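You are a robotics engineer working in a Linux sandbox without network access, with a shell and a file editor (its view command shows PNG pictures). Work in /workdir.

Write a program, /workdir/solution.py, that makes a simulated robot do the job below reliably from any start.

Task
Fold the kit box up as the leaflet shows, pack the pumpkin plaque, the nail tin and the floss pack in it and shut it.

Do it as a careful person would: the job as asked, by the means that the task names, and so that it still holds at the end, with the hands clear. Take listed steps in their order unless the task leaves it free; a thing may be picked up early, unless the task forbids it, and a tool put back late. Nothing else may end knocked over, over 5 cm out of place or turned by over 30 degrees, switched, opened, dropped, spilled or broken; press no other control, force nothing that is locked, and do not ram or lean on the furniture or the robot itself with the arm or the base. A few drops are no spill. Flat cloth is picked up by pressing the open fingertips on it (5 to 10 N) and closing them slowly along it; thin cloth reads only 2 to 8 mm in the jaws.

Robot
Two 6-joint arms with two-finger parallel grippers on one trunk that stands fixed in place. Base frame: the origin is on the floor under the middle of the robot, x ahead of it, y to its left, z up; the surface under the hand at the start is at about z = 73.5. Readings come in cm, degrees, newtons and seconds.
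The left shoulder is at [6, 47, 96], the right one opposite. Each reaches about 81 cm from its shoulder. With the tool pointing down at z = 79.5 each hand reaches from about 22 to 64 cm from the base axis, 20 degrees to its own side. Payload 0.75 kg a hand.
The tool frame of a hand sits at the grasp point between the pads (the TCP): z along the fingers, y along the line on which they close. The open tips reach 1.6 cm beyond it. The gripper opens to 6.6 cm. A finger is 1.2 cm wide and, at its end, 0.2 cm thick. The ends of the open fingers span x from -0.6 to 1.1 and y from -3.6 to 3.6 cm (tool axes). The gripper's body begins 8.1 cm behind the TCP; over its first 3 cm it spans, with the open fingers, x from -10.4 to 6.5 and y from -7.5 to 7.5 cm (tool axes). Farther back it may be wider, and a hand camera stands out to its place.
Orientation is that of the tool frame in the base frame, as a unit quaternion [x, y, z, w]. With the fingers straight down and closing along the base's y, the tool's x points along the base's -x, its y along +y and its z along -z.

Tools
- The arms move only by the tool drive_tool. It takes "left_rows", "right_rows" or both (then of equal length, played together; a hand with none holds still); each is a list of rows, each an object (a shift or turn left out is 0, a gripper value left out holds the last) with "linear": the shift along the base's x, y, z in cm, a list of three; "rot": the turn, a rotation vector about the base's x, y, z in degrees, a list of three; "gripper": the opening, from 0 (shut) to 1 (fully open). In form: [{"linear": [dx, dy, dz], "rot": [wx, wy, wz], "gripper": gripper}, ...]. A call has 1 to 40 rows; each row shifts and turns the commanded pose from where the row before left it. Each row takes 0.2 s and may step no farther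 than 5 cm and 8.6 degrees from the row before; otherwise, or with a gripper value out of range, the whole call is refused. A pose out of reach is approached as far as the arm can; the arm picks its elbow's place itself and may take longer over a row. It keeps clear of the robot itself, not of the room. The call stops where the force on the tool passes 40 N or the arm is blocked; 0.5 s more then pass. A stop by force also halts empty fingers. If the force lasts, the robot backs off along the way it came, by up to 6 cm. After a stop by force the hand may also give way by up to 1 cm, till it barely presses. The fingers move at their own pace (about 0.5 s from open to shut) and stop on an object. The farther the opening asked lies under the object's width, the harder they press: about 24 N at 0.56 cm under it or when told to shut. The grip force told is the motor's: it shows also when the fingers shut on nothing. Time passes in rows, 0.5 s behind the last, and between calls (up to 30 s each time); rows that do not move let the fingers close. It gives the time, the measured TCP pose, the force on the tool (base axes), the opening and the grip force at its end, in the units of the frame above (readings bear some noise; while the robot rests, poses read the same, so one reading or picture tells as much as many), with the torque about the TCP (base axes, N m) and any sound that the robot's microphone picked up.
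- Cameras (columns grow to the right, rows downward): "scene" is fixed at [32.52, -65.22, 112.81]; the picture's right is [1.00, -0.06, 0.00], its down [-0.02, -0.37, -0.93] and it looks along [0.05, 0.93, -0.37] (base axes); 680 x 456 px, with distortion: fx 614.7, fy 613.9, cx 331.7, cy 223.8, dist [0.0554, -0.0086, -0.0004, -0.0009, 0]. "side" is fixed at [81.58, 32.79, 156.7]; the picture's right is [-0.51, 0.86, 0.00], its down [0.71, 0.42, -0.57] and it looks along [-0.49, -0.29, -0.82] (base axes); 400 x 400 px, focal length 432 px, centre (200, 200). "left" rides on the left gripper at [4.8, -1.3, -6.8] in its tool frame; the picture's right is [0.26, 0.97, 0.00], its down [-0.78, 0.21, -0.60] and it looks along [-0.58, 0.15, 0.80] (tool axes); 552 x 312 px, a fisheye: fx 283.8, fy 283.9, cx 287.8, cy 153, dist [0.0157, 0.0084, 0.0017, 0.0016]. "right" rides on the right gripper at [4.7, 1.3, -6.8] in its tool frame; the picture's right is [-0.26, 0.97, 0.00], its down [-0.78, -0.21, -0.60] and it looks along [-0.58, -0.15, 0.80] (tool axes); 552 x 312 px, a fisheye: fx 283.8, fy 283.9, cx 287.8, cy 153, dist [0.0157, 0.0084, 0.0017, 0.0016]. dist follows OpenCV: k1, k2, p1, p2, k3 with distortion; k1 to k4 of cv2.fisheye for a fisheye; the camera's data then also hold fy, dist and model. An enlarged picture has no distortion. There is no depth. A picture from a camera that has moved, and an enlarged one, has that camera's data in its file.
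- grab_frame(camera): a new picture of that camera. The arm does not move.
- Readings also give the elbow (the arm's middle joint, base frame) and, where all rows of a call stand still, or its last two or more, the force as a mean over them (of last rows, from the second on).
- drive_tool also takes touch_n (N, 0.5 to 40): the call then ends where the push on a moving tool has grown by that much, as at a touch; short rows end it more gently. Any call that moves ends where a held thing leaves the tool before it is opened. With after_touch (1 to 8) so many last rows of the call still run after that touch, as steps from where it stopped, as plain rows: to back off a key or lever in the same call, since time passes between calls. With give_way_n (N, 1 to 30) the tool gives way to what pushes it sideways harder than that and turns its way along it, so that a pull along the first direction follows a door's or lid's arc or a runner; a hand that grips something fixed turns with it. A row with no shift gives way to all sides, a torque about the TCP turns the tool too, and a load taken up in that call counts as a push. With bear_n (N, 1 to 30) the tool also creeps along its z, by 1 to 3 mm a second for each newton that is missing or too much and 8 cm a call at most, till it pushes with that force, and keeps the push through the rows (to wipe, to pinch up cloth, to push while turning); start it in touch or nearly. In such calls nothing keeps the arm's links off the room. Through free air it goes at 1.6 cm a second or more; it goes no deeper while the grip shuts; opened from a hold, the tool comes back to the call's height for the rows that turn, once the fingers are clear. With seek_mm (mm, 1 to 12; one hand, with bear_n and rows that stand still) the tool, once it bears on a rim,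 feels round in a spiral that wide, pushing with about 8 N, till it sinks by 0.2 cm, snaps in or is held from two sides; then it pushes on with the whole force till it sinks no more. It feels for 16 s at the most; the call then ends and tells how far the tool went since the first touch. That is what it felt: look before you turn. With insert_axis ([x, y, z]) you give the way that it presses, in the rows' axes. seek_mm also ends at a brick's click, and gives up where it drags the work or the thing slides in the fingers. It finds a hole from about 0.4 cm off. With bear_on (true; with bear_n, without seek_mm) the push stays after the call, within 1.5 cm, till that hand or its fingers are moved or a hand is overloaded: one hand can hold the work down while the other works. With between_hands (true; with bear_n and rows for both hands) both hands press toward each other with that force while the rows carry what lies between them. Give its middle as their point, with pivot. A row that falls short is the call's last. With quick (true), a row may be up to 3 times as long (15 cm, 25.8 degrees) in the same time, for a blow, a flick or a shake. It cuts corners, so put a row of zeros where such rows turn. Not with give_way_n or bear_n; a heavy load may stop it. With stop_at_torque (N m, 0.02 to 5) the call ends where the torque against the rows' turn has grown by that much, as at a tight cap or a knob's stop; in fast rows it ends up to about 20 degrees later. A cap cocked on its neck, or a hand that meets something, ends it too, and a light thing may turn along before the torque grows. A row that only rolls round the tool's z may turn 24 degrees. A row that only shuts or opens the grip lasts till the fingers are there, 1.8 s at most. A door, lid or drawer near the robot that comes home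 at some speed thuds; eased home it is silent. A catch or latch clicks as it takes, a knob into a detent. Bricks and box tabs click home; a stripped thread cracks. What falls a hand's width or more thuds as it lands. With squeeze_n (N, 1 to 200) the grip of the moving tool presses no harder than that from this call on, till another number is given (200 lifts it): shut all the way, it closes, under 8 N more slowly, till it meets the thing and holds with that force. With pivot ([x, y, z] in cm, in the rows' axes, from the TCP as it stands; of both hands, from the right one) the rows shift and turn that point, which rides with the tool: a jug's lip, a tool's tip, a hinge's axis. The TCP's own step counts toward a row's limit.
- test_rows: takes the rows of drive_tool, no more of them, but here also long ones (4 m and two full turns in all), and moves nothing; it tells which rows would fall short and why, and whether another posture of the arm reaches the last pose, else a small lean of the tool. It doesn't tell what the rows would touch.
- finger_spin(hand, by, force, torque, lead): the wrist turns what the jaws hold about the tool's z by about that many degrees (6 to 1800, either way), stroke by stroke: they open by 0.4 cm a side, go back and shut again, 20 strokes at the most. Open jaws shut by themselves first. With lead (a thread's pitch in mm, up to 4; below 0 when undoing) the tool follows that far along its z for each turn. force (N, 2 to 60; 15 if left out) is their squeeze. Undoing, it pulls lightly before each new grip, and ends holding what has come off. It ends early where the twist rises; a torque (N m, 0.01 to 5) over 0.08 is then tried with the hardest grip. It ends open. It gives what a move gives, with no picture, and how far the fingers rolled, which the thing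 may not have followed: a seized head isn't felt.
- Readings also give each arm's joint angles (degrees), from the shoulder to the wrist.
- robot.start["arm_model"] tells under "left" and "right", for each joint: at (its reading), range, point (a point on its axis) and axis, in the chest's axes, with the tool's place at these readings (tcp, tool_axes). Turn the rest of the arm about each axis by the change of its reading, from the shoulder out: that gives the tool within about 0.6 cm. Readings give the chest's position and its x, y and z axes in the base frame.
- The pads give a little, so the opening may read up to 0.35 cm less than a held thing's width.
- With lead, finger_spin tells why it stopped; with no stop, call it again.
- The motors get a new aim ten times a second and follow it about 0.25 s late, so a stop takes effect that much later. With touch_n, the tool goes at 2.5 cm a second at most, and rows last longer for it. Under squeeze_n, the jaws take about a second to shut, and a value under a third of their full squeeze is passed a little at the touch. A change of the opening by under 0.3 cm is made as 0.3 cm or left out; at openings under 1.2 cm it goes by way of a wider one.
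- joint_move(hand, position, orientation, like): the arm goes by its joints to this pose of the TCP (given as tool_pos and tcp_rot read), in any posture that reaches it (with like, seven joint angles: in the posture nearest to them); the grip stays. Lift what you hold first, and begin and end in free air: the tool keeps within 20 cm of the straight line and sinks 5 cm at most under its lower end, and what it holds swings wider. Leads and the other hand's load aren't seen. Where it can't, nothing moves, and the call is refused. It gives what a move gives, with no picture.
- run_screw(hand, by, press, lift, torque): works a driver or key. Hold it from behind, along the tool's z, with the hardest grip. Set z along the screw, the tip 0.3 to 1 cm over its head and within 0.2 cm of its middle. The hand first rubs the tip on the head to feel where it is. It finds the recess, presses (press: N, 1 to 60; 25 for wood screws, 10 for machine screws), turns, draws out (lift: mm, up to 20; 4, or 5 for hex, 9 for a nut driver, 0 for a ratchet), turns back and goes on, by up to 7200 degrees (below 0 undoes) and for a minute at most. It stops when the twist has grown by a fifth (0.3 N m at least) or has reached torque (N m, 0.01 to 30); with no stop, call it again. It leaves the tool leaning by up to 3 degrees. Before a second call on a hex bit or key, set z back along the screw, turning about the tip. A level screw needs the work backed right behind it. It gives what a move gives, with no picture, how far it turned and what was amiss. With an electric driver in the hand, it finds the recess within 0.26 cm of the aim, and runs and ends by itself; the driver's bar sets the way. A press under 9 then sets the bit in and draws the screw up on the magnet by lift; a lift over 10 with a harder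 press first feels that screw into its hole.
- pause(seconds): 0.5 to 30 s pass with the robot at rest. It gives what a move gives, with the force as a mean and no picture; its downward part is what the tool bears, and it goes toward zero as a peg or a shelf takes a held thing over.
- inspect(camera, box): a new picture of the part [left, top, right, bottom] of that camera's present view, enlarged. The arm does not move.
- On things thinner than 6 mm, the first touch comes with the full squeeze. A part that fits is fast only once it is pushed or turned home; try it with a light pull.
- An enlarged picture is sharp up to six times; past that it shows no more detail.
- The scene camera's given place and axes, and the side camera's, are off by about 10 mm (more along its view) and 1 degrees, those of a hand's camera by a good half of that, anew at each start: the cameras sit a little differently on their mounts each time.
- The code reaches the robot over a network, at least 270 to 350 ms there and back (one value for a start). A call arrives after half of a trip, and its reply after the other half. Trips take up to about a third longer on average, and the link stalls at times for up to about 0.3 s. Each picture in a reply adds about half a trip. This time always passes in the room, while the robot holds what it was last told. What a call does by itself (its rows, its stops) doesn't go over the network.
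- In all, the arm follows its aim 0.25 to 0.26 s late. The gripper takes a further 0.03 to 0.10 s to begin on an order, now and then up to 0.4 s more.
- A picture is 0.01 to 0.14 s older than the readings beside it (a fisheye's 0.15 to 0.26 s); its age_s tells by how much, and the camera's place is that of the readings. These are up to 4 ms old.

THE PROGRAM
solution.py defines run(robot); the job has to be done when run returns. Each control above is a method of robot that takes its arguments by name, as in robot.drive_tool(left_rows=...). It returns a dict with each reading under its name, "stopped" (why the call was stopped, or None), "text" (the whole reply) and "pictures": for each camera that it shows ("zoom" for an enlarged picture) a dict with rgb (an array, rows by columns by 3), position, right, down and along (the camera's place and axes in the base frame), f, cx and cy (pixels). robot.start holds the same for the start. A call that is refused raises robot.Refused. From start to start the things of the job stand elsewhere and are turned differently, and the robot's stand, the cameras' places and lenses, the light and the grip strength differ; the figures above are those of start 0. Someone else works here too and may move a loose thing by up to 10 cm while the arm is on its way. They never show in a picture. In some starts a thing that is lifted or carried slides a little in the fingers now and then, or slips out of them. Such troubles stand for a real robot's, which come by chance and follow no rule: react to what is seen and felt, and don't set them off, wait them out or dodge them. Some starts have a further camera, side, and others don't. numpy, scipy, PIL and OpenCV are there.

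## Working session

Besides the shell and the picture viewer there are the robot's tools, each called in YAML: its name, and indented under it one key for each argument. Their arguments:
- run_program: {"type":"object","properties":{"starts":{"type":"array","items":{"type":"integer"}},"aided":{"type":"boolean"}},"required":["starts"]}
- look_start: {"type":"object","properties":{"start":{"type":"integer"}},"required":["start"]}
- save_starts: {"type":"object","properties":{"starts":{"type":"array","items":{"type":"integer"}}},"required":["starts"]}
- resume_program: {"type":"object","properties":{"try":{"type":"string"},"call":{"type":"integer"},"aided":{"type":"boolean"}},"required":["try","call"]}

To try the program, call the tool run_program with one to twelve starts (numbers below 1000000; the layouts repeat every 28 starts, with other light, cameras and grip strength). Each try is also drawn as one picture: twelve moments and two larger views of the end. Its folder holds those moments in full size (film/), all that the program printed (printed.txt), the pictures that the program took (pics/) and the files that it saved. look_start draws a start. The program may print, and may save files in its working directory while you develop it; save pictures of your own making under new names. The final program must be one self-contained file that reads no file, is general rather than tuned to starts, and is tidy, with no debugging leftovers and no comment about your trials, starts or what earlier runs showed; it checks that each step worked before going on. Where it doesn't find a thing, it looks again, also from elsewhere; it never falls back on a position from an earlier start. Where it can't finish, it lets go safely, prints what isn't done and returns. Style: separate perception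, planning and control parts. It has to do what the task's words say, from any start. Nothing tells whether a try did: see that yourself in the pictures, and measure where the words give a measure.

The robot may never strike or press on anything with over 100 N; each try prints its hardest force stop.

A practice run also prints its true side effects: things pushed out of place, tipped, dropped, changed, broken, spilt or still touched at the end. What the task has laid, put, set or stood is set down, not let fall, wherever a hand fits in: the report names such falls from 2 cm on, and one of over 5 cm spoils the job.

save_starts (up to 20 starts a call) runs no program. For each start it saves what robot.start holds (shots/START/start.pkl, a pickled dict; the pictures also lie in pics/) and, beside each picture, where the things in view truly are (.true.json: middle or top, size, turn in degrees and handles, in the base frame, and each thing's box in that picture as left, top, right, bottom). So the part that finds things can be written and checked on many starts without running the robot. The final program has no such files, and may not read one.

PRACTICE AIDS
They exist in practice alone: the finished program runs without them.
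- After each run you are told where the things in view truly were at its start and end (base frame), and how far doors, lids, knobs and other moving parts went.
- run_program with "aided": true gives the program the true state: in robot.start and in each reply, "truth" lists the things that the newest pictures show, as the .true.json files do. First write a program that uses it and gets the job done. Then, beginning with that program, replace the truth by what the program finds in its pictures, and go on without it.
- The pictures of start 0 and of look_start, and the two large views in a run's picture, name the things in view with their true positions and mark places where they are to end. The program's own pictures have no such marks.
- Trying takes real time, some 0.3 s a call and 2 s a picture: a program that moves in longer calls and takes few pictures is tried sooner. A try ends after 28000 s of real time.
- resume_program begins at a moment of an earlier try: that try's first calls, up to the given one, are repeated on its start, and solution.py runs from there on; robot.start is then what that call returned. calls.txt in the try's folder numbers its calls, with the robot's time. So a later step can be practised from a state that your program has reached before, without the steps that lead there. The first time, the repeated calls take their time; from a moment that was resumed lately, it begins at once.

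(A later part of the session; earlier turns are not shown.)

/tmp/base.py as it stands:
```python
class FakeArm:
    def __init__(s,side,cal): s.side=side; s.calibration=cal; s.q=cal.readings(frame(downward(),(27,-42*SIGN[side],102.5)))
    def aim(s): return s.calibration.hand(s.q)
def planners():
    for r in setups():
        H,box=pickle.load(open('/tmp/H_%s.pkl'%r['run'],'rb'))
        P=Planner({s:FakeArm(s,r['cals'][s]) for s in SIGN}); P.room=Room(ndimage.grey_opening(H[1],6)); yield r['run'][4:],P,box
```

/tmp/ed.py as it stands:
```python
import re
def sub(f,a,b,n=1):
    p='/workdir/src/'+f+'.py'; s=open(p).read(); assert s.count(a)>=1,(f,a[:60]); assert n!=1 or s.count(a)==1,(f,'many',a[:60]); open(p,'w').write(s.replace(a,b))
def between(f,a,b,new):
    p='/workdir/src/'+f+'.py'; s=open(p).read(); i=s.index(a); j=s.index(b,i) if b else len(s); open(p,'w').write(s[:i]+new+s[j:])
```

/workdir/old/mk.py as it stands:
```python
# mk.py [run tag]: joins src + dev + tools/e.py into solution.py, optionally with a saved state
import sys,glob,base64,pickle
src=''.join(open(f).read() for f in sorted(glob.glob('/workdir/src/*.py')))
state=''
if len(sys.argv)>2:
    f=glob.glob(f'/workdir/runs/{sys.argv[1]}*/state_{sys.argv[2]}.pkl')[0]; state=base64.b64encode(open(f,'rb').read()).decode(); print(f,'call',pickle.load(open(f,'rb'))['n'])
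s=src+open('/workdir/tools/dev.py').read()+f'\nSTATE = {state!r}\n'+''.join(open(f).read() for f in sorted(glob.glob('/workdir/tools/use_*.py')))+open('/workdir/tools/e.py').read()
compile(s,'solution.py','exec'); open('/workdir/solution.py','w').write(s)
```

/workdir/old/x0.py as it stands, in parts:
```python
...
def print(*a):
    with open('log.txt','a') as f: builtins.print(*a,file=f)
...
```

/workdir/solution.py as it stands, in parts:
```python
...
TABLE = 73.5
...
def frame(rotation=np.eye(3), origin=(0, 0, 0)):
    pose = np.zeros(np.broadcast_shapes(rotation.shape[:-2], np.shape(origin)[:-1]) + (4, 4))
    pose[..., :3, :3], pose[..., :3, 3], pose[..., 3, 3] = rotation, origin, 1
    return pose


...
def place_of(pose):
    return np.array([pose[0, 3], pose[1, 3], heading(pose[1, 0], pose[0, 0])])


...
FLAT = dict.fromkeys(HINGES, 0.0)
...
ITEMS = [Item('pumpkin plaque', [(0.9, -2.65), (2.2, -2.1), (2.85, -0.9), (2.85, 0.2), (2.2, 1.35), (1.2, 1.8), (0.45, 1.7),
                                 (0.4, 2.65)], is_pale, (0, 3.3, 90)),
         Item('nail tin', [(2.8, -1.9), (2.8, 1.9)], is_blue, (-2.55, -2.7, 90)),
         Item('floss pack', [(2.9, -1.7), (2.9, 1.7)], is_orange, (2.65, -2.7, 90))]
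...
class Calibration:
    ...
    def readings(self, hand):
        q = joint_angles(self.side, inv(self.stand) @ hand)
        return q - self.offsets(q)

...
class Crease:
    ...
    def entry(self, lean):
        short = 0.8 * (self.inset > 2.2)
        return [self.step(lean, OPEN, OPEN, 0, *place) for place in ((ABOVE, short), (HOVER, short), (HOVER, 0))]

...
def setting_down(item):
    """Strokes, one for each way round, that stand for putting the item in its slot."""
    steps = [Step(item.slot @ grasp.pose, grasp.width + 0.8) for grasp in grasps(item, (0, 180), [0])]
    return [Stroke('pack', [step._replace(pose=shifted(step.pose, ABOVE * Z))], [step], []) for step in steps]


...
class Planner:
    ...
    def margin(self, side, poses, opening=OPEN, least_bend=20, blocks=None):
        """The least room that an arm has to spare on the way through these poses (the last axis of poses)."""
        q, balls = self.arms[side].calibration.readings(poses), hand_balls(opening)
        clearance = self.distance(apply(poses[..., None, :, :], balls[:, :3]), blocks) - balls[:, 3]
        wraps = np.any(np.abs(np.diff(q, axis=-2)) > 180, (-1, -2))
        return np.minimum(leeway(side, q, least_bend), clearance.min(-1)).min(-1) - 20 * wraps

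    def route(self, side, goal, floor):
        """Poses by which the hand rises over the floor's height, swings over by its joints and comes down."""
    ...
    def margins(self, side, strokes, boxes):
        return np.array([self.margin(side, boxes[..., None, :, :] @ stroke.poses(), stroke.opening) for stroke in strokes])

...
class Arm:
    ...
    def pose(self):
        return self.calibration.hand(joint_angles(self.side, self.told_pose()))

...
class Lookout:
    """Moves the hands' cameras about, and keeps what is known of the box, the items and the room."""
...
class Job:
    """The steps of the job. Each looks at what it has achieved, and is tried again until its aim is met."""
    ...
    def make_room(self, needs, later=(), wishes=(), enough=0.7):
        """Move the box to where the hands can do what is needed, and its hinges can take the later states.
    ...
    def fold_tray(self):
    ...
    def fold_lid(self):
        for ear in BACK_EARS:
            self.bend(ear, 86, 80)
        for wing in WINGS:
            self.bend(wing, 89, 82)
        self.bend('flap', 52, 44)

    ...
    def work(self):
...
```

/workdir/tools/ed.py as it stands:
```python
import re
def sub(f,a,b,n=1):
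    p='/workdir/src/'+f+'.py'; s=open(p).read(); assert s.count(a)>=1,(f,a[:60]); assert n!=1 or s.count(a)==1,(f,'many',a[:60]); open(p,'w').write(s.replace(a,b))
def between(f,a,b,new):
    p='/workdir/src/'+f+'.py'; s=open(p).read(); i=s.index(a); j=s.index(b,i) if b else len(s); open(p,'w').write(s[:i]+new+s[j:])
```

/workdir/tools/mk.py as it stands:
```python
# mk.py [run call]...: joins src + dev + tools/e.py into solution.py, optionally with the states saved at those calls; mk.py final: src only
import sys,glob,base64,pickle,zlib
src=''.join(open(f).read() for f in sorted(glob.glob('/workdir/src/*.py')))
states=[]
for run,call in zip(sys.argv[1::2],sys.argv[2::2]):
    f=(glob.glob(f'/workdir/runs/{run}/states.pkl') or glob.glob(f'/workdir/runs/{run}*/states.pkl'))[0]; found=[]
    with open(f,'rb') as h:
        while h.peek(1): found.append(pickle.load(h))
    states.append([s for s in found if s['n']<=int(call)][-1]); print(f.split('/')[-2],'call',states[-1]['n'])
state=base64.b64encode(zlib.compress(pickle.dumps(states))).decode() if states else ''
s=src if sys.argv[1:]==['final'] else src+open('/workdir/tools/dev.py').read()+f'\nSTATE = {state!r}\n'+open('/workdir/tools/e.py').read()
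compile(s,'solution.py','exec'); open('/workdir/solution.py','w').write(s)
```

```bash
cd /workdir && cat /tmp/base.py > tools/dry.py; cat >> tools/dry.py <<'E'
for name,P,box in planners():
    job=Job.__new__(Job); job.arms=P.arms; job.planner=P; job.locked=False; job.packed=[]; job.shut=False; out=[name]; low=[]
    class C:
        floor=TABLE+8
        def perform(s,st,base):
            m=P.margins('left',[st],base)[0]; rt=P.route('left',base@st.entry[0].pose,s.floor); P.arms['left'].q=P.arms['left'].calibration.readings(base@st.work[-1].pose@frame(origin=-7*Z))
            r=P.margin('left',np.array(rt[1:]),least_bend=0) if len(rt)>1 else 9
            if st.kind in('lead','slide'): out.append(f"{st.kind}{m:.1f}{place_of(job.lookout.box).round()}")
            elif m<.6: out.append(f'!{st.kind}{m:.1f}')
            if r<0: out.append(f'route{r:.1f}')
        def lock_front(s,a,b,boxes): out.append(f"FRONT {P.margins('left',[a],boxes['left'])[0]:.1f} {P.margins('right',[b],boxes['left'])[0]:.1f}{place_of(job.lookout.box).round()}"); return True
        def shut_lid(s,a,b,c,boxes): out.append(f"LID {P.margins('left',[a,b],boxes['left']).round(1)} {P.margins('right',[c],boxes['left'])[0]:.1f}{place_of(job.lookout.box).round()}")
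    job.crew=C(); job.lookout=Lookout.__new__(Lookout); job.lookout.box=box; job.lookout.angles=dict(FLAT); job.lookout.fresh=set(); job.lookout.observe=lambda *a:None
    t=time.time(); job.fold_tray(); job.fold_lid(); out.append('|'); job.make_room([('left', setting_down(ITEMS[0]))]); job.shut_lid(); print(*out,round(time.time()-t))
E
python3 -m pyflakes solution.py 2>&1 | head; tools/py tools/dry.py | sed 's/\. /,/g; s/\.\]/]/g; s/  */ /g'
```

```text
python3.13: No module named pyflakes
start13 lead3.2[32,23,54] lead3.1[32,13,78] lead1.5[42,17,78] FRONT -1.0 -0.6[35,11,14] lead1.4[35,11,14] lead1.7[ 38, 3,-18] lead1.3[42, 5,38] | lead1.7[ 35, -1,-10] LID [-2.7 -2.7] -2.5[41, 9,22] 32
start0 route-0.8 route-0.8 lead2.2[44,13,-7] route-0.3 lead2.1[40,17,57] lead2.1[ 43, 25,-23] lead4.6[40,17, 9] FRONT 2.7 2.3[40,17, 1] lead5.8[40,17, 1] lead1.5[ 41, 17,-23] | lead1.0[49, 1,41] lead5.5[43,11,41] LID [3.7 4.9] 3.5[41,15, 1] 25
start10 slide2.4[33,26,10] lead1.8[39,18,10] FRONT 2.8 1.1[37,24,-6] lead3.8[37,24,-6] lead5.2[39,12,34] lead4.2[46, 6, 2] lead4.2[46,10,42] | lead6.0[46, 8, 2] LID [4.2 4.7] 3.5[42,16, 2] 26
start11 lead1.9[ 27, 13,-18] lead3.6[33,13,54] lead2.0[ 33, 15,-10] lead0.7[35,13, 6] FRONT 2.6 2.1[38,21,-2] lead4.7[38,21,-2] lead4.1[38,11,38] lead2.0[45, 5,22] | lead2.0[44, 3,38] LID [3.4 3.7] 4.0[39,15, 6] 29
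start19 lead2.0[39, 7,36] lead2.0[ 41, 21,-20] lead2.1[36, 7, 4] FRONT 3.3 2.6[41,13,-4] lead1.9[41,13,-4] | lead1.9[44, 3,36] LID [3.1 3.7] 3.7[41,13, 4] 20
start6 lead3.6[34,17,38] lead3.8[31,17,-2] lead3.1[37,17,14] FRONT 1.3 1.5[37,15, 6] lead0.9[37,15, 6] | lead0.9[45,-1,14] LID [1.1 1,] 1.9[40,13,14] 24
```

```bash
cd /workdir; python3 tools/mk.py
```

```text
(no output)
```

run_program:
  starts: [0,2,6,10,11,13,19,24]
  aided: true

```text
start 0: the program ran to its end; ended at 1700 s after 638 calls; force stops 0; side effects: none; picture: runs/085_start0/film.png
truly, at the start (base frame, cm): kit box middle [43.6, 11.3, 73.6], turned -8.0 degrees; pumpkin plaque middle [51.8, -13.0, 74.3], turned 15.0 degrees; kit box inside top [43.7, 11.5, 73.8], turned -8.0 degrees; nail tin middle [25.9, -10.8, 74.3], turned -17.0 degrees; floss pack middle [38.0, -11.8, 74.3], turned -117.0 degrees; string pin middle [38.8, -18.6, 75.9], turned -90.0 degrees; string pin middle [34.8, -18.6, 75.9], turned -90.0 degrees; string pin middle [42.8, -18.6, 75.9], turned -90.0 degrees; string pin middle [38.8, -23.4, 75.9], turned -90.0 degrees; string pin middle [30.8, -18.6, 75.9], turned -90.0 degrees; string pin middle [34.8, -23.4, 75.9], turned -90.0 degrees; string pin middle [42.8, -23.4, 75.9], turned -90.0 degrees; string pin middle [30.8, -23.4, 75.9], turned -90.0 degrees; string pin middle [26.8, -18.6, 75.9], turned -90.0 degrees; pin holder middle [34.8, -21.0, 74.5], turned -90.0 degrees; string pin middle [26.8, -23.4, 75.9], turned -90.0 degrees
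truly, at the end (base frame, cm): kit box middle [43.8, 11.5, 73.7], turned -4.0 degrees; pumpkin plaque middle [51.8, -13.0, 74.3], turned 15.0 degrees; kit box inside top [43.8, 11.6, 73.8], turned -4.0 degrees; nail tin middle [25.9, -10.8, 74.3], turned -17.0 degrees; floss pack middle [38.3, -12.3, 74.3], turned -126.0 degrees; string-art panel middle [36.8, -39.0, 74.9], turned -90.0 degrees; kit box left lid wing middle [36.0, 32.5, 73.7], turned to 0.1 degrees (shut 90.0, open 0.0); stem cutout middle [30.5, -56.4, 74.1], turned -20.0 degrees; string pin middle [26.8, -23.4, 75.9], turned -90.0 degrees; string pin middle [30.8, -23.4, 75.9], turned -90.0 degrees; string pin middle [34.8, -23.4, 75.9], turned -90.0 degrees; kit box lid flap middle [45.8, 40.8, 73.7], turned to 0.0 degrees (shut 90.0, open 0.0); string pin middle [38.8, -23.4, 75.9], turned -90.0 degrees; kit box left back ear middle [38.9, 20.6, 76.6], turned to 60.4 degrees (shut 90.0, open 0.0); leaf cutout middle [40.8, -57.0, 74.1], turned 70.0 degrees; string pin middle [26.8, -18.6, 75.9], turned -90.0 degrees
truly, parts that move: kit box left side turns from 90 (shut) to 0 (open) degrees: -0 at the start, -0 to 145.3 on the way, 81.7 at the end; kit box left back ear turns from 90 (shut) to 0 (open) degrees: 0 at the start, -18.2 to 140.4 on the way, 60.4 at the end; kit box left front ear turns from 90 (shut) to 0 (open) degrees: -0 at the start, -18.1 to 168.8 on the way, 72.5 at the end; kit box back wall turns from 90 (shut) to 0 (open) degrees: -0 at the start, -1.2 to 0.3 on the way, -0 at the end; kit box front wall turns from 90 (shut) to 0 (open) degrees: -0 at the start, -1.2 to 1.4 on the way, 0.2 at the end; kit box wall top turns from 90 (shut) to 0 (open) degrees: -0 at the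 start, -2.9 to 14.3 on the way, -1.5 at the end; kit box left lid wing turns from 90 (shut) to 0 (open) degrees: 0 at the start, 0 to 0.1 on the way, 0.1 at the end; kit box lid turns from 90 (shut) to 0 (open) degrees: 0 at the start, 0 to 0.2 on the way, 0 at the end

start 2: the program ran to its end; ended at 2249 s after 821 calls; force stops 1, the hardest at 40 N; side effects: none; picture: runs/085_start2/film.png
truly, at the start (base frame, cm): kit box middle [27.4, 20.8, 73.6], turned -24.0 degrees; pumpkin plaque middle [52.1, -2.0, 74.3], turned 14.0 degrees; kit box inside top [27.5, 20.9, 73.8], turned -24.0 degrees; nail tin middle [28.7, -1.3, 74.3], turned 21.0 degrees; floss pack middle [42.6, 1.7, 74.3], turned -144.0 degrees; leaflet middle [62.6, 27.8, 86.8], turned -88.0 degrees; kit box right lid wing middle [44.1, 35.8, 73.6], turned to 0.0 degrees (shut 90.0, open 0.0); kit box right back ear middle [40.9, 26.0, 73.6], turned to 0.0 degrees (shut 90.0, open 0.0); kit box lid middle [35.5, 39.2, 73.6], turned to 0.0 degrees (shut 90.0, open 0.0); kit box lid flap middle [39.3, 47.7, 73.6], turned to 0.0 degrees (shut 90.0, open 0.0); kit box back wall middle [31.5, 30.2, 73.6], turned to -0.0 degrees (shut 90.0, open 0.0); string pin middle [26.8, -13.6, 75.9], turned -90.0 degrees; string pin middle [30.8, -13.6, 75.9], turned -90.0 degrees; string pin middle [34.8, -13.6, 75.9], turned -90.0 degrees; string pin middle [38.8, -13.6, 75.9], turned -90.0 degrees; string pin middle [26.8, -18.4, 75.9], turned -90.0 degrees
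truly, at the end (base frame, cm): kit box middle [41.1, 16.5, 73.6], turned 5.0 degrees; pumpkin plaque middle [40.8, 19.6, 74.6], turned 97.0 degrees; kit box inside top [41.1, 16.7, 73.8], turned 5.0 degrees; nail tin middle [38.7, 13.9, 74.6], turned 95.0 degrees; floss pack middle [43.9, -0.1, 74.3], turned -154.0 degrees; kit box left lid wing middle [31.6, 36.2, 75.6], turned to 73.4 degrees (shut 90.0, open 0.0); kit box lid flap middle [38.7, 44.7, 75.6], turned to 62.8 degrees (shut 90.0, open 0.0); stem cutout middle [30.5, -51.4, 74.1], turned -20.0 degrees; string-art panel middle [36.8, -34.0, 74.9], turned -90.0 degrees; kit box lid middle [39.4, 36.5, 73.7], turned to -0.1 degrees (shut 90.0, open 0.0); leaf cutout middle [40.8, -52.0, 74.1], turned 70.0 degrees; kit box left back ear middle [35.8, 23.3, 76.3], turned to 92.7 degrees (shut 90.0, open 0.0); kit box right lid wing middle [46.3, 37.5, 75.7], turned to 96.5 degrees (shut 90.0, open 0.0); string pin middle [26.8, -18.4, 75.9], turned -90.0 degrees; string pin middle [30.8, -18.4, 75.9], turned -90.0 degrees; kit box back wall middle [40.2, 26.8, 73.7], turned to 0.0 degrees (shut 90.0, open 0.0)
truly, parts that move: kit box right lid wing turns from 90 (shut) to 0 (open) degrees: 0 at the start, 0 to 171.3 on the way, 96.5 at the end; kit box right back ear turns from 90 (shut) to 0 (open) degrees: 0 at the start, -20 to 172 on the way, 96.5 at the end; kit box lid turns from 90 (shut) to 0 (open) degrees: 0 at the start, -0.1 to 0.3 on the way, -0.1 at the end; kit box lid flap turns from 90 (shut) to 0 (open) degrees: 0 at the start, 0 to 121.6 on the way, 62.8 at the end; kit box back wall turns from 90 (shut) to 0 (open) degrees: -0 at the start, -0.3 to 0.5 on the way, 0 at the end; kit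 box right side turns from 90 (shut) to 0 (open) degrees: -0 at the start, -0 to 146.3 on the way, 90.2 at the end; kit box left lid wing turns from 90 (shut) to 0 (open) degrees: 0 at the start, 0 to 163.8 on the way, 73.4 at the end; kit box right front ear turns from 90 (shut) to 0 (open) degrees: -0 at the start, -19.9 to 161.8 on the way, 89.6 at the end

start 6: the program ran to its end; ended at 2537 s after 939 calls; force stops 1, the hardest at 46 N; side effects: none; picture: runs/085_start6/film.png
truly, at the start (base frame, cm): kit box middle [34.5, 17.0, 73.6], turned 38.0 degrees; pumpkin plaque middle [57.9, 3.8, 74.3], turned 91.0 degrees; kit box inside top [34.4, 17.1, 73.8], turned 38.0 degrees; nail tin middle [43.9, -14.5, 74.3], turned 2.0 degrees; floss pack middle [48.7, -4.0, 74.3], turned 42.0 degrees; string pin middle [53.3, -15.4, 75.9], turned -45.0 degrees; kit box right side middle [42.6, 23.3, 73.6], turned to -0.0 degrees (shut 90.0, open 0.0); string pin middle [56.1, -12.6, 75.9], turned -45.0 degrees; kit box front wall middle [40.9, 8.8, 73.6], turned to -0.0 degrees (shut 90.0, open 0.0); kit box back wall middle [28.1, 25.1, 73.6], turned to -0.0 degrees (shut 90.0, open 0.0); string pin middle [56.7, -18.8, 75.9], turned -45.0 degrees; kit box right front ear middle [48.9, 15.3, 73.6], turned to -0.0 degrees (shut 90.0, open 0.0); string pin middle [59.0, -9.8, 75.9], turned -45.0 degrees; kit box right back ear middle [36.3, 31.4, 73.6], turned to 0.0 degrees (shut 90.0, open 0.0); kit box left front ear middle [32.7, 2.5, 73.6], turned to -0.0 degrees (shut 90.0, open 0.0); kit box wall top middle [42.7, 6.5, 73.6], turned to -0.0 degrees (shut 90.0, open 0.0)
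truly, at the end (base frame, cm): kit box middle [41.1, 4.1, 73.7], turned 38.0 degrees; pumpkin plaque middle [57.9, 3.8, 74.3], turned 91.0 degrees; kit box inside top [41.0, 4.2, 73.8], turned 38.0 degrees; nail tin middle [43.9, -14.5, 74.3], turned 2.0 degrees; floss pack middle [49.4, -4.5, 74.3], turned 44.0 degrees; kit box lid flap middle [23.1, 27.4, 73.7], turned to 0.4 degrees (shut 90.0, open 0.0); kit box right lid wing middle [34.9, 25.1, 75.5], turned to 69.7 degrees (shut 90.0, open 0.0); kit box lid middle [28.8, 20.0, 73.6], turned to 0.0 degrees (shut 90.0, open 0.0); leaflet middle [58.6, 40.3, 86.8], turned -60.0 degrees; kit box left lid wing middle [23.0, 16.0, 75.7], turned to 95.1 degrees (shut 90.0, open 0.0); kit box right back ear middle [40.6, 12.5, 76.3], turned to 97.0 degrees (shut 90.0, open 0.0); kit box back wall middle [34.8, 12.3, 73.7], turned to -0.0 degrees (shut 90.0, open 0.0); pilgrim hat middle [5.2, 68.1, 74.9], turned -45.0 degrees
truly, parts that move: kit box right side turns from 90 (shut) to 0 (open) degrees: -0 at the start, -0 to 144.2 on the way, 89.2 at the end; kit box front wall turns from 90 (shut) to 0 (open) degrees: -0 at the start, -0.1 to 91.2 on the way, 89.5 at the end; kit box back wall turns from 90 (shut) to 0 (open) degrees: -0 at the start, -3.3 to 1.2 on the way, -0 at the end; kit box right front ear turns from 90 (shut) to 0 (open) degrees: -0 at the start, -14.7 to 159.9 on the way, 89.6 at the end; kit box right back ear turns from 90 (shut) to 0 (open) degrees: 0 at the start, -14.9 to 172 on the way, 97 at the end; kit box left front ear turns from 90 (shut) to 0 (open) degrees: -0 at the start, -16.7 to 166.6 on the way, 89.6 at the end; kit box wall top turns from 90 (shut) to 0 (open) degrees: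 -0 at the start, -4.2 to 91.1 on the way, 90.6 at the end; kit box left side turns from 90 (shut) to 0 (open) degrees: -0 at the start, -0 to 144.8 on the way, 89.7 at the end

start 10: the program ran to its end; ended at 2200 s after 829 calls; force stops 1, the hardest at 40 N; side effects: none; picture: runs/085_start10/film.png
truly, at the start (base frame, cm): kit box middle [32.1, 24.4, 73.6], turned 9.0 degrees; pumpkin plaque middle [46.7, -0.9, 74.3], turned 80.0 degrees; kit box inside top [32.1, 24.6, 73.8], turned 9.0 degrees; nail tin middle [21.8, -2.1, 74.3], turned 7.0 degrees; floss pack middle [31.1, -0.2, 74.3], turned -157.0 degrees; string pin middle [26.8, -8.6, 75.9], turned -90.0 degrees; string pin middle [30.8, -8.6, 75.9], turned -90.0 degrees; string pin middle [34.8, -8.6, 75.9], turned -90.0 degrees; string pin middle [26.8, -13.4, 75.9], turned -90.0 degrees; string pin middle [30.8, -13.4, 75.9], turned -90.0 degrees; string pin middle [38.8, -8.6, 75.9], turned -90.0 degrees; string pin middle [34.8, -13.4, 75.9], turned -90.0 degrees; string pin middle [38.8, -13.4, 75.9], turned -90.0 degrees; string pin middle [42.8, -8.6, 75.9], turned -90.0 degrees; pin holder middle [34.8, -11.0, 74.5], turned -90.0 degrees; kit box back wall middle [30.6, 34.6, 73.6], turned to -0.0 degrees (shut 90.0, open 0.0)
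truly, at the end (base frame, cm): kit box middle [48.4, 22.7, 73.6], turned -5.0 degrees; pumpkin plaque middle [48.6, 26.2, 74.6], turned 83.0 degrees; kit box inside top [48.4, 22.8, 73.8], turned -5.0 degrees; nail tin middle [45.6, 20.9, 74.6], turned 81.0 degrees; floss pack middle [31.1, -0.2, 74.3], turned -157.0 degrees; stem cutout middle [30.5, -46.4, 74.1], turned -20.0 degrees; kit box left lid wing middle [42.7, 43.7, 75.6], turned to 76.6 degrees (shut 90.0, open 0.0); leaf cutout middle [40.8, -47.0, 74.1], turned 70.0 degrees; kit box left back ear middle [44.4, 30.3, 76.3], turned to 91.7 degrees (shut 90.0, open 0.0); string-art panel middle [36.8, -29.0, 74.9], turned -90.0 degrees; kit box left side middle [40.8, 23.4, 76.3], turned to 90.8 degrees (shut 90.0, open 0.0); kit box lid middle [50.3, 42.7, 73.6], turned to 0.0 degrees (shut 90.0, open 0.0); kit box lid flap middle [51.0, 50.7, 75.6], turned to 64.4 degrees (shut 90.0, open 0.0); kit box back wall middle [49.4, 32.9, 73.6], turned to -0.0 degrees (shut 90.0, open 0.0); string pin middle [26.8, -13.4, 75.9], turned -90.0 degrees; kit box right back ear middle [53.8, 29.2, 76.3], turned to 96.7 degrees (shut 90.0, open 0.0)
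truly, parts that move: kit box back wall turns from 90 (shut) to 0 (open) degrees: -0 at the start, -0.9 to 0.4 on the way, -0 at the end; kit box right back ear turns from 90 (shut) to 0 (open) degrees: 0 at the start, -14.3 to 172 on the way, 96.7 at the end; kit box right side turns from 90 (shut) to 0 (open) degrees: -0 at the start, -0 to 143.6 on the way, 89.6 at the end; kit box left back ear turns from 90 (shut) to 0 (open) degrees: 0 at the start, -18 to 172 on the way, 91.7 at the end; kit box left side turns from 90 (shut) to 0 (open) degrees: -0 at the start, -0 to 145.3 on the way, 90.8 at the end; kit box lid turns from 90 (shut) to 0 (open) degrees: 0 at the start, -0.1 to 0.2 on the way, 0 at the end; kit box front wall turns from 90 (shut) to 0 (open) degrees: -0 at the start, -0.1 to 93.8 on the way, 89.5 at the end; kit box right lid wing turns from 90 (shut) to 0 (open) degrees: 0 at the start, 0 to 161.3 on the way, 88.2 at the end

start 11: the program ran to its end; ended at 1323 s after 487 calls; force stops 0; side effects: kit left dust is still touched; picture: runs/085_start11/film.png
truly, at the start (base frame, cm): kit box middle [26.6, 12.5, 73.6], turned -19.0 degrees; pumpkin plaque middle [49.6, -9.9, 74.3], turned -47.0 degrees; kit box inside top [26.6, 12.6, 73.8], turned -19.0 degrees; nail tin middle [28.3, -13.3, 74.3], turned -1.0 degrees; floss pack middle [38.7, -10.6, 74.3], turned 24.0 degrees; string pin middle [38.8, -18.6, 75.9], turned -90.0 degrees; string pin middle [34.8, -18.6, 75.9], turned -90.0 degrees; string pin middle [38.8, -23.4, 75.9], turned -90.0 degrees; string pin middle [34.8, -23.4, 75.9], turned -90.0 degrees; string pin middle [42.8, -18.6, 75.9], turned -90.0 degrees; string pin middle [30.8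, -18.6, 75.9], turned -90.0 degrees; string pin middle [42.8, -23.4, 75.9], turned -90.0 degrees; string pin middle [30.8, -23.4, 75.9], turned -90.0 degrees; pin holder middle [34.8, -21.0, 74.5], turned -90.0 degrees; string pin middle [26.8, -18.6, 75.9], turned -90.0 degrees; string pin middle [26.8, -23.4, 75.9], turned -90.0 degrees
truly, at the end (base frame, cm): kit box middle [34.7, -39.1, 76.9], turned 18.0 degrees; pumpkin plaque middle [49.6, -9.9, 74.3], turned -47.0 degrees; kit box inside top [34.6, -39.0, 77.1], turned 18.0 degrees; nail tin middle [28.4, -14.4, 74.3], turned 11.0 degrees; floss pack middle [38.7, -10.6, 74.3], turned 24.0 degrees; kit box inner wall middle [37.0, -48.0, 81.9], turned to 67.0 degrees (shut 90.0, open 0.0); kit box left side middle [26.9, -41.8, 78.7], turned to 82.3 degrees (shut 90.0, open 0.0); kit box left back ear middle [27.0, -33.4, 80.1], turned to 75.6 degrees (shut 90.0, open 0.0); kit box left front ear middle [32.0, -48.1, 78.7], turned to 85.7 degrees (shut 90.0, open 0.0); kit box wall top middle [37.8, -50.1, 80.3], turned to 38.9 degrees (shut 90.0, open 0.0); kit box right back ear middle [36.9, -29.6, 81.2], turned to 62.3 degrees (shut 90.0, open 0.0); kit box right front ear middle [41.7, -45.0, 79.8], turned to 85.7 degrees (shut 90.0, open 0.0); kit box front wall middle [37.4, -48.2, 78.1], turned to 49.4 degrees (shut 90.0, open 0.0); kit box right side middle [42.1, -37.0, 80.3], turned to 82.0 degrees (shut 90.0, open 0.0); kit box back wall middle [31.5, -29.3, 77.8], turned to -0.8 degrees (shut 90.0, open 0.0); string-art panel middle [36.8, -39.0, 74.9], turned -90.0 degrees
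truly, parts that move: kit box right side turns from 90 (shut) to 0 (open) degrees: -0 at the start, -0 to 142.1 on the way, 82 at the end; kit box back wall turns from 90 (shut) to 0 (open) degrees: -0 at the start, -0.8 to 2.3 on the way, -0.8 at the end; kit box right back ear turns from 90 (shut) to 0 (open) degrees: 0 at the start, -11 to 143.6 on the way, 62.3 at the end; kit box front wall turns from 90 (shut) to 0 (open) degrees: -0 at the start, -0.1 to 91.3 on the way, 49.4 at the end; kit box right front ear turns from 90 (shut) to 0 (open) degrees: -0 at the start, -10.8 to 164.9 on the way, 85.7 at the end; kit box left side turns from 90 (shut) to 0 (open) degrees: -0 at the start, -0 to 143.7 on the way, 82.3 at the end; kit box wall top turns from 90 (shut) to 0 (open) degrees: -0 at the start, -0 to 69.6 on the way, 38.9 at the end; kit box lid turns from 90 (shut) to 0 (open) degrees: 0 at the start, -3.3 to 2.2 on the way, -3.3 at the end

start 13: the program ran to its end; ended at 2152 s after 776 calls; force stops 0; side effects: none; picture: runs/085_start13/film.png
truly, at the start (base frame, cm): kit box middle [32.6, 22.6, 73.6], turned 54.0 degrees; pumpkin plaque middle [59.3, 14.0, 74.3], turned 17.0 degrees; kit box inside top [32.5, 22.7, 73.8], turned 54.0 degrees; nail tin middle [31.5, -1.8, 74.3], turned 175.0 degrees; floss pack middle [48.1, 2.2, 74.3], turned 32.0 degrees; leaflet middle [45.9, 47.5, 86.8], turned -29.0 degrees; kit box right side middle [38.8, 30.9, 73.6], turned to -0.0 degrees (shut 90.0, open 0.0); kit box right front ear middle [47.0, 24.8, 73.6], turned to -0.0 degrees (shut 90.0, open 0.0); kit box right back ear middle [30.5, 36.9, 73.6], turned to 0.0 degrees (shut 90.0, open 0.0); kit box front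 wall middle [40.9, 16.4, 73.6], turned to -0.0 degrees (shut 90.0, open 0.0); kit box wall top middle [43.3, 14.6, 73.6], turned to -0.0 degrees (shut 90.0, open 0.0); kit box inner wall middle [45.7, 12.9, 73.6], turned to -0.0 degrees (shut 90.0, open 0.0); string pin middle [46.2, -8.3, 75.9], turned -45.0 degrees; kit box back wall middle [24.3, 28.7, 73.6], turned to -0.0 degrees (shut 90.0, open 0.0); kit box left front ear middle [34.8, 8.2, 73.6], turned to -0.0 degrees (shut 90.0, open 0.0); string pin middle [49.1, -5.5, 75.9], turned -45.0 degrees
truly, at the end (base frame, cm): kit box middle [39.9, 22.8, 73.7], turned -3.0 degrees; pumpkin plaque middle [60.9, 14.2, 74.3], turned 12.0 degrees; kit box inside top [39.9, 23.0, 73.8], turned -3.0 degrees; nail tin middle [21.0, -8.0, 6.5], turned 44.0 degrees; floss pack middle [46.1, -8.8, 74.3], turned 55.0 degrees; kit box left back ear middle [35.0, 31.6, 76.6], turned to 64.9 degrees (shut 90.0, open 0.0); kit box left lid wing middle [31.7, 43.7, 73.7], turned to 0.2 degrees (shut 90.0, open 0.0); kit box lid middle [40.9, 42.9, 73.6], turned to 0.0 degrees (shut 90.0, open 0.0); kit box left side middle [31.9, 23.2, 76.3], turned to 82.6 degrees (shut 90.0, open 0.0); kit box back wall middle [40.4, 33.1, 73.7], turned to -0.0 degrees (shut 90.0, open 0.0); kit box right back ear middle [45.4, 30.7, 76.6], turned to 73.1 degrees (shut 90.0, open 0.0); kit box lid flap middle [41.4, 52.2, 73.7], turned to 0.3 degrees (shut 90.0, open 0.0); kit box right lid wing middle [50.2, 42.8, 73.7], turned to 0.0 degrees (shut 90.0, open 0.0); kit box left front ear middle [34.5, 15.7, 76.7], turned to 87.7 degrees (shut 90.0, open 0.0); kit box right side middle [47.8, 22.4, 76.3], turned to 84.5 degrees (shut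 90.0, open 0.0); leaflet middle [59.5, 55.0, 86.8], turned -54.0 degrees
truly, parts that move: kit box right side turns from 90 (shut) to 0 (open) degrees: -0 at the start, -0 to 144.9 on the way, 84.5 at the end; kit box right front ear turns from 90 (shut) to 0 (open) degrees: -0 at the start, -16.9 to 163.1 on the way, 93.6 at the end; kit box right back ear turns from 90 (shut) to 0 (open) degrees: 0 at the start, -17.1 to 145.8 on the way, 73.1 at the end; kit box front wall turns from 90 (shut) to 0 (open) degrees: -0 at the start, -0.1 to 92.1 on the way, 12.4 at the end; kit box wall top turns from 90 (shut) to 0 (open) degrees: -0 at the start, -0 to 44.8 on the way, 20.8 at the end; kit box inner wall turns from 90 (shut) to 0 (open) degrees: -0 at the start, -0.4 to 114 on the way, 59.7 at the end; kit box back wall turns from 90 (shut) to 0 (open) degrees: -0 at the start, -0.5 to 0.6 on the way, -0 at the end; kit box left front ear turns from 90 (shut) to 0 (open) degrees: -0 at the start, -17.3 to 164.5 on the way, 87.7 at the end

start 19: the program ran to its end; ended at 1263 s after 486 calls; force stops 0; side effects: none; picture: runs/085_start19/film.png
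truly, at the start (base frame, cm): kit box middle [39.7, 6.6, 73.6], turned 36.0 degrees; pumpkin plaque middle [42.1, -19.5, 74.3], turned 133.0 degrees; kit box inside top [39.6, 6.7, 73.8], turned 36.0 degrees; nail tin middle [32.7, -18.6, 74.3], turned -26.0 degrees; floss pack middle [57.7, -16.7, 74.3], turned 20.0 degrees; kit box left side middle [31.3, 0.5, 73.6], turned to -0.0 degrees (shut 90.0, open 0.0); kit box back wall middle [33.6, 14.9, 73.6], turned to -0.0 degrees (shut 90.0, open 0.0); kit box left back ear middle [25.3, 8.9, 73.6], turned to 0.0 degrees (shut 90.0, open 0.0); kit box front wall middle [45.7, -1.8, 73.6], turned to -0.0 degrees (shut 90.0, open 0.0); string pin middle [38.8, -28.6, 75.9], turned -90.0 degrees; string pin middle [42.8, -28.6, 75.9], turned -90.0 degrees; kit box right side middle [48.0, 12.6, 73.6], turned to -0.0 degrees (shut 90.0, open 0.0); kit box left front ear middle [37.3, -7.8, 73.6], turned to -0.0 degrees (shut 90.0, open 0.0); string pin middle [34.8, -28.6, 75.9], turned -90.0 degrees; string pin middle [38.8, -33.4, 75.9], turned -90.0 degrees; string pin middle [42.8, -33.4, 75.9], turned -90.0 degrees
truly, at the end (base frame, cm): kit box middle [31.6, -41.9, 76.6], turned 5.0 degrees; pumpkin plaque middle [42.1, -19.5, 74.3], turned 133.0 degrees; kit box inside top [31.6, -41.8, 76.8], turned 5.0 degrees; nail tin middle [32.7, -18.6, 74.3], turned -26.0 degrees; floss pack middle [57.7, -16.7, 74.3], turned 20.0 degrees; kit box left back ear middle [25.4, -34.4, 80.7], turned to 64.7 degrees (shut 90.0, open 0.0); kit box inner wall middle [32.5, -51.9, 81.4], turned to 64.6 degrees (shut 90.0, open 0.0); kit box left side middle [23.6, -43.0, 79.1], turned to 83.0 degrees (shut 90.0, open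 0.0); kit box right back ear middle [36.2, -33.0, 80.9], turned to 57.7 degrees (shut 90.0, open 0.0); kit box left front ear middle [27.2, -50.3, 78.4], turned to 84.5 degrees (shut 90.0, open 0.0); kit box right side middle [39.5, -41.5, 79.3], turned to 82.6 degrees (shut 90.0, open 0.0); kit box wall top middle [32.7, -53.6, 79.2], turned to 30.5 degrees (shut 90.0, open 0.0); kit box back wall middle [30.6, -31.7, 78.0], turned to -2.1 degrees (shut 90.0, open 0.0); kit box right front ear middle [37.4, -49.3, 78.6], turned to 84.7 degrees (shut 90.0, open 0.0); kit box front wall middle [32.5, -51.5, 77.2], turned to 47.8 degrees (shut 90.0, open 0.0); string pin middle [26.8, -33.4, 76.0], turned -90.0 degrees
truly, parts that move: kit box left side turns from 90 (shut) to 0 (open) degrees: -0 at the start, -0 to 144.1 on the way, 83 at the end; kit box back wall turns from 90 (shut) to 0 (open) degrees: -0 at the start, -2.1 to 2.8 on the way, -2.1 at the end; kit box left back ear turns from 90 (shut) to 0 (open) degrees: 0 at the start, -15.3 to 137.7 on the way, 64.7 at the end; kit box front wall turns from 90 (shut) to 0 (open) degrees: -0 at the start, -1.2 to 91.3 on the way, 47.8 at the end; kit box right side turns from 90 (shut) to 0 (open) degrees: -0 at the start, -0 to 144.3 on the way, 82.6 at the end; kit box left front ear turns from 90 (shut) to 0 (open) degrees: -0 at the start, -15.1 to 166.7 on the way, 84.5 at the end; kit box right back ear turns from 90 (shut) to 0 (open) degrees: 0 at the start, -15.4 to 139.2 on the way, 57.7 at the end; kit box wall top turns from 90 (shut) to 0 (open) degrees: -0 at the start, -0.1 to 58 on the way, 30.5 at the end

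start 24: the program ran to its end; ended at 1320 s after 496 calls; force stops 2, the hardest at 40 N; side effects: none; picture: runs/085_start24/film.png
truly, at the start (base frame, cm): kit box middle [29.8, 25.3, 73.6], turned -17.0 degrees; pumpkin plaque middle [49.3, 1.9, 74.3], turned 44.0 degrees; kit box inside top [29.8, 25.5, 73.8], turned -17.0 degrees; nail tin middle [27.5, -3.2, 74.3], turned -4.0 degrees; floss pack middle [38.8, -0.3, 74.3], turned 10.0 degrees; kit box back wall middle [32.8, 35.2, 73.6], turned to -0.0 degrees (shut 90.0, open 0.0); string pin middle [34.8, -8.6, 75.9], turned -90.0 degrees; string pin middle [38.8, -8.6, 75.9], turned -90.0 degrees; string pin middle [30.8, -8.6, 75.9], turned -90.0 degrees; string pin middle [34.8, -13.4, 75.9], turned -90.0 degrees; string pin middle [42.8, -8.6, 75.9], turned -90.0 degrees; string pin middle [26.8, -8.6, 75.9], turned -90.0 degrees; string pin middle [38.8, -13.4, 75.9], turned -90.0 degrees; string pin middle [30.8, -13.4, 75.9], turned -90.0 degrees; kit box right back ear middle [42.6, 32.1, 73.6], turned to 0.0 degrees (shut 90.0, open 0.0); kit box lid middle [35.6, 44.6, 73.6], turned to 0.0 degrees (shut 90.0, open 0.0)
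truly, at the end (base frame, cm): kit box middle [34.5, 19.3, 73.6], turned 37.0 degrees; pumpkin plaque middle [49.3, 1.9, 74.3], turned 44.0 degrees; kit box inside top [34.4, 19.4, 73.8], turned 37.0 degrees; nail tin middle [27.5, -3.2, 74.3], turned -5.0 degrees; floss pack middle [36.7, -2.1, 74.3], turned 13.0 degrees; stem cutout middle [30.5, -46.4, 74.1], turned -20.0 degrees; kit box right lid wing middle [29.6, 41.2, 73.7], turned to 0.2 degrees (shut 90.0, open 0.0); kit box right back ear middle [34.4, 29.3, 77.2], turned to 75.3 degrees (shut 90.0, open 0.0); kit box lid middle [22.4, 35.4, 73.7], turned to 0.0 degrees (shut 90.0, open 0.0); kit box lid flap middle [16.8, 42.9, 73.7], turned to -0.2 degrees (shut 90.0, open 0.0); leaf cutout middle [40.8, -47.0, 74.1], turned 70.0 degrees; string-art panel middle [36.8, -29.0, 74.9], turned -90.0 degrees; kit box left back ear middle [24.9, 22.5, 77.0], turned to 70.2 degrees (shut 90.0, open 0.0); kit box back wall middle [28.3, 27.6, 73.7], turned to 0.0 degrees (shut 90.0, open 0.0); kit box left lid wing middle [14.8, 30.1, 73.7], turned to 0.1 degrees (shut 90.0, open 0.0); kit box right side middle [41.4, 24.5, 76.1], turned to 68.6 degrees (shut 90.0, open 0.0)
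truly, parts that move: kit box back wall turns from 90 (shut) to 0 (open) degrees: -0 at the start, -0.2 to 0.5 on the way, 0 at the end; kit box right back ear turns from 90 (shut) to 0 (open) degrees: 0 at the start, -18.7 to 140.5 on the way, 75.3 at the end; kit box lid turns from 90 (shut) to 0 (open) degrees: 0 at the start, -0.3 to 0.1 on the way, 0 at the end; kit box left back ear turns from 90 (shut) to 0 (open) degrees: 0 at the start, -31.8 to 133 on the way, 70.2 at the end; kit box right side turns from 90 (shut) to 0 (open) degrees: -0 at the start, -0 to 145.8 on the way, 68.6 at the end; kit box right lid wing turns from 90 (shut) to 0 (open) degrees: 0 at the start, 0 to 0.2 on the way, 0.2 at the end; kit box left side turns from 90 (shut) to 0 (open) degrees: -0 at the start, -0 to 138.7 on the way, 73.6 at the end; kit box left lid wing turns from 90 (shut) to 0 (open) degrees: 0 at the start, 0 to 0.1 on the way, 0.1 at the end
```

```bash
cd /workdir; for s in 0 2 6 10 11 13 19 24; do echo "== $s"; grep -E "FAIL|WITHDRAW|SETUP|DONE" runs/085_start$s/log.txt | cut -c1-210; done; for s in 11 19; do echo "== $s"; sed -n '/TRACE/,$p' runs/085_start$s/log.txt | head -24 | cut -c1-150; done
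```

```text
== 0
46 SETUP [44.4 12.6 -6.7] [-0.1 -0.0 -1.3] [-0.1 0.2 0.7] [-0.1 0.1 -2.3] 116s
634 FAIL Trouble('the front wall does not lock') [('experiment', 2036), ('work', 1900), ('fold_tray', 1844)]
634 WITHDRAW Trouble('the front wall does not lock')
== 2
46 SETUP [27.8 21.1 -23.8] [0.1 -0.1 -1.2] [0.0 0.0 -3.2] [-0.2 0.1 -1.2] 126s
100 WITHDRAW Trouble('the box is not as expected')
148 WITHDRAW Trouble('a move fell short: stopped in row 4 (left hand): the force on the tool passed its limit at 40 N (the readings are from after the stop); the c
791 WITHDRAW Trouble('a move fell short: stopped in row 6 (left hand): the held thing left the tool; the commanded pose is now the measured one')
817 FAIL ValueError('zero-size array to reduction operation minimum which has no identity') [('experiment', 2036), ('work', 1904), ('pack', 1860), ('g', 1955), ('attempt', 1735), ('haul', 1867), ('observe', 174
817 WITHDRAW ValueError('zero-size array to reduction operation minimum which has no identity')
== 6
46 SETUP [34.5 17.0 38.2] [-0.0 -0.0 0.8] [-0.2 0.2 -0.2] [-0.2 0.2 -0.2] 124s
876 WITHDRAW Trouble('a move fell short: stopped in row 6 (left hand): the force on the tool passed its limit at 46 N (the readings are from after the stop); the c
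935 FAIL Trouble('the right wing does not stay folded') [('experiment', 2036), ('work', 1901), ('fold_lid', 1850), ('bend', 1809)]
935 WITHDRAW Trouble('the right wing does not stay folded')
== 10
59 SETUP [32.6 25.6 10.3] [0.1 0.1 6.7] [0.3 -0.1 2.7] [0.1 0.1 0.7] 148s
446 WITHDRAW Trouble('a move fell short: stopped in row 6 (left hand): the force on the tool passed its limit at 40 N (the readings are from after the stop); the c
825 FAIL ValueError('zero-size array to reduction operation minimum which has no identity') [('experiment', 2036), ('work', 1904), ('pack', 1860), ('g', 1955), ('attempt', 1735), ('haul', 1867), ('observe', 174
825 WITHDRAW ValueError('zero-size array to reduction operation minimum which has no identity')
== 11
46 SETUP [27.1 13.2 -18.5] [-0.2 -0.2 -3.5] [-0.1 0.1 0.5] [-0.2 0.1 -3.5] 121s
472 WITHDRAW Trouble('the box is not as expected')
483 FAIL Trouble('the box is not as expected') [('experiment', 2036), ('work', 1900), ('fold_tray', 1841), ('lock_front', 1827), ('observe', 1744), ('g', 1955), ('observe', 1683)]
483 WITHDRAW Trouble('the box is not as expected')
== 13
46 SETUP [31.9 22.7 54.0] [-0.0 0.3 -2.0] [0.2 0.0 1.0] [-0.0 0.2 0.0] 130s
759 WITHDRAW Trouble('a move fell short: row 13 (row 13: joint 2 at its end (1 is at the shoulder); short by 1.7 cm and 2.0 degrees)')
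772 FAIL Trouble('the front wall does not lock') [('experiment', 2036), ('work', 1900), ('fold_tray', 1844)]
772 WITHDRAW Trouble('the front wall does not lock')
== 19
46 SETUP [39.2 7.0 36.1] [0.2 0.1 -1.1] [0.1 0.1 1.9] [0.0 0.2 -0.1] 122s
471 WITHDRAW Trouble('the box is not as expected')
482 FAIL Trouble('the box is not as expected') [('experiment', 2036), ('work', 1900), ('fold_tray', 1841), ('lock_front', 1827), ('observe', 1744), ('g', 1955), ('observe', 1683)]
482 WITHDRAW Trouble('the box is not as expected')
== 24
59 SETUP [29.5 25.0 -17.8] [-0.0 0.1 -1.2] [0.1 0.2 -3.2] [-0.2 0.2 -2.2] 142s
185 WITHDRAW Trouble('a move fell short: stopped in row 2 (left hand): the force on the tool passed its limit at 40 N (the readings are from after the stop); the c
235 WITHDRAW Trouble('a move fell short: stopped in row 3 (left hand): the force on the tool passed its limit at 40 N (the readings are from after the stop); the c
332 WITHDRAW Trouble("a move fell short: row 2 (row 2: the arm would meet the robot's body; short by 0.8 cm and 0.0 degrees)")
341 WITHDRAW Trouble("a move fell short: row 2 (row 2: the arm would meet the robot's body; short by 0.9 cm and 0.0 degrees)")
350 WITHDRAW Trouble("a move fell short: row 2 (row 2: the arm would meet the robot's body; short by 0.8 cm and 0.0 degrees)")
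492 FAIL Trouble('the left side does not stay folded') [('experiment', 2036), ('work', 1900), ('fold_tray', 1840), ('bend', 1809)]
492 WITHDRAW Trouble('the left side does not stay folded')
== 11
440 TRACE front top inner left side right side left front ear right front ear m2.5 m2.0
442    l [-0.0 8.2 1.8] F 1 -0 1 | -0 0 30 81 82 94 91  | [0.0 0.0 0.0]
443    l [-0.3 8.3 0.1] F 1 -2 6 | 0 0 30 81 82 94 91  | [0.0 0.0 0.0]
444    l [-0.3 8.3 0.1] F 2 -1 22 | 0 0 30 81 82 94 91  | [0.0 0.0 0.0]
446    r [3.1 -11.8 0.1] F -2 -2 2 | 0 0 30 81 82 94 91  | [0.0 0.0 0.0]
447    r [3.4 -7.2 3.3] F -1 -1 0 | 29 1 31 81 82 94 91  | [0.0 0.0 0.0]
448    r [2.5 2.1 5.5] F 1 -2 16 | 91 13 90 81 82 96 97  | [0.0 0.0 0.0]
449    l [0.1 5.1 6.8] F -2 1 1 | 91 12 96 82 82 94 95  | [0.0 0.0 0.0]
450    l [-0.2 4.6 4.4] F -2 2 4 | 91 12 97 82 82 94 95  | [0.0 0.0 0.0]
451    l [-0.3 4.1 3.5] F -1 2 3 | 91 12 110 83 83 91 92  | [0.0 0.0 0.0]
452    l [-0.3 3.4 2.7] F -7 14 12 | 89 23 113 84 84 89 90  | [0.0 -0.1 0.0]
453    l [-0.2 2.6 2.1] F -5 11 5 | 89 34 112 85 85 90 90  | [0.0 -0.3 0.0]
454    l [-0.3 2.1 1.8] F -3 13 3 | 89 41 113 86 86 90 90  | [0.0 -0.4 0.0]
455    l [-0.3 1.4 1.8] F -2 10 4 | 89 48 114 87 87 90 90  | [-0.1 -0.6 1.0]
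456    l [-0.9 0.3 1.7] F -2 8 2 | 90 57 117 88 88 90 90  | [-0.3 -0.8 2.0]
457    l [-2.3 -1.4 1.9] F -2 4 2 | 90 69 109 88 88 90 90  | [-1.3 -2.2 6.0]
458    l [-2.4 -1.5 1.9] F -4 8 2 | 90 70 109 88 88 90 90  | [-1.3 -2.3 7.0]
459    l [-0.1 3.7 2.6] F 3 -2 -3 | 90 70 109 88 88 90 90  | [-1.3 -2.3 7.0]
460    r [1.7 2.3 4.4] F -4 -6 22 | 90 69 109 88 88 90 90  | [-1.3 -2.3 7.0]
461    r [1.7 2.3 4.3] F 1 -1 32 | 90 69 109 88 88 90 90  | [-1.3 -2.3 7.0]
462    l [-0.1 7.9 10.3] F 3 -2 -2 | 90 69 109 88 88 90 90  | [-1.3 -2.3 7.0]
463    r [3.0 -2.9 10.9] F 3 4 -2 | 72 41 73 86 86 88 88  | [-0.2 -8.3 7.0]
472 WITHDRAW Trouble('the box is not as expected')
483 FAIL Trouble('the box is not as expected') [('experiment', 2036), ('work', 1900), ('fold_tray', 1841), ('lock_front', 1827), ('observe', 1744), ('
== 19
439 TRACE front top inner left side right side left front ear right front ear m2.9 m3.1
441    l [-0.3 8.3 1.6] F -1 1 1 | 0 0 30 83 83 89 89  | [0.0 0.0 -0.0]
442    l [0.2 8.3 0.2] F 3 -2 6 | 0 0 30 83 83 89 89  | [0.0 0.0 -0.0]
443    l [0.2 8.3 0.2] F 6 -4 19 | 0 0 30 83 83 89 89  | [0.0 0.0 -0.0]
445    r [3.1 -12.1 0.4] F -2 -2 2 | 0 0 30 83 83 89 89  | [0.0 0.0 -0.0]
446    r [3.2 -7.3 3.0] F -2 -1 -0 | 29 1 31 83 83 89 89  | [0.0 0.0 -0.0]
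447    r [2.7 2.1 5.3] F 2 -4 18 | 91 18 90 83 83 98 98  | [-0.1 -0.0 -0.0]
448    l [0.3 5.0 7.1] F -3 1 1 | 91 20 88 83 83 98 98  | [-0.1 -0.0 -0.0]
449    l [-0.2 4.6 4.5] F -5 5 7 | 91 19 91 83 83 98 97  | [-0.1 0.1 -0.0]
450    l [-0.3 4.0 3.4] F -1 3 4 | 91 23 104 85 84 93 93  | [-0.1 0.1 -0.0]
451    l [-0.3 3.1 2.4] F -5 8 6 | 90 30 114 85 85 90 90  | [-0.1 0.1 -0.0]
452    l [-0.4 2.6 2.1] F -3 10 5 | 89 39 113 86 86 90 90  | [-0.1 -0.0 -0.0]
453    l [-1.5 0.5 1.9] F -4 8 4 | 89 40 113 86 86 90 90  | [-1.7 -2.3 8.0]
454    l [-1.4 0.4 1.8] F -8 11 8 | 89 42 112 86 86 90 90  | [-1.5 -2.4 8.0]
455    l [-1.2 0.2 1.8] F -7 15 9 | 89 44 111 87 87 90 90  | [-1.4 -2.5 8.0]
456    l [-1.1 0.1 1.8] F -4 14 4 | 89 45 110 87 87 90 90  | [-1.3 -2.4 8.0]
457    l [-1.1 0.0 1.8] F -5 17 7 | 89 48 108 87 87 90 90  | [-1.3 -2.5 8.0]
458    l [-0.1 3.7 2.2] F 3 -1 -3 | 89 48 82 86 86 90 90  | [-1.3 -2.5 8.0]
459    r [1.9 2.2 4.3] F -1 -2 20 | 89 52 81 86 86 91 91  | [-1.3 -2.5 8.0]
460    r [1.9 2.2 4.3] F 2 1 25 | 88 57 75 86 86 91 91  | [-1.3 -2.5 8.0]
461    l [-0.2 8.0 9.9] F 2 -2 -2 | 88 58 73 86 86 90 90  | [-1.3 -2.5 8.0]
462    r [3.1 -2.8 10.7] F 4 4 -2 | 72 36 74 84 84 87 87  | [-0.2 -7.9 6.0]
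471 WITHDRAW Trouble('the box is not as expected')
482 FAIL Trouble('the box is not as expected') [('experiment', 2036), ('work', 1900), ('fold_tray', 1841), ('lock_front', 1827), ('observe', 1744), ('
```

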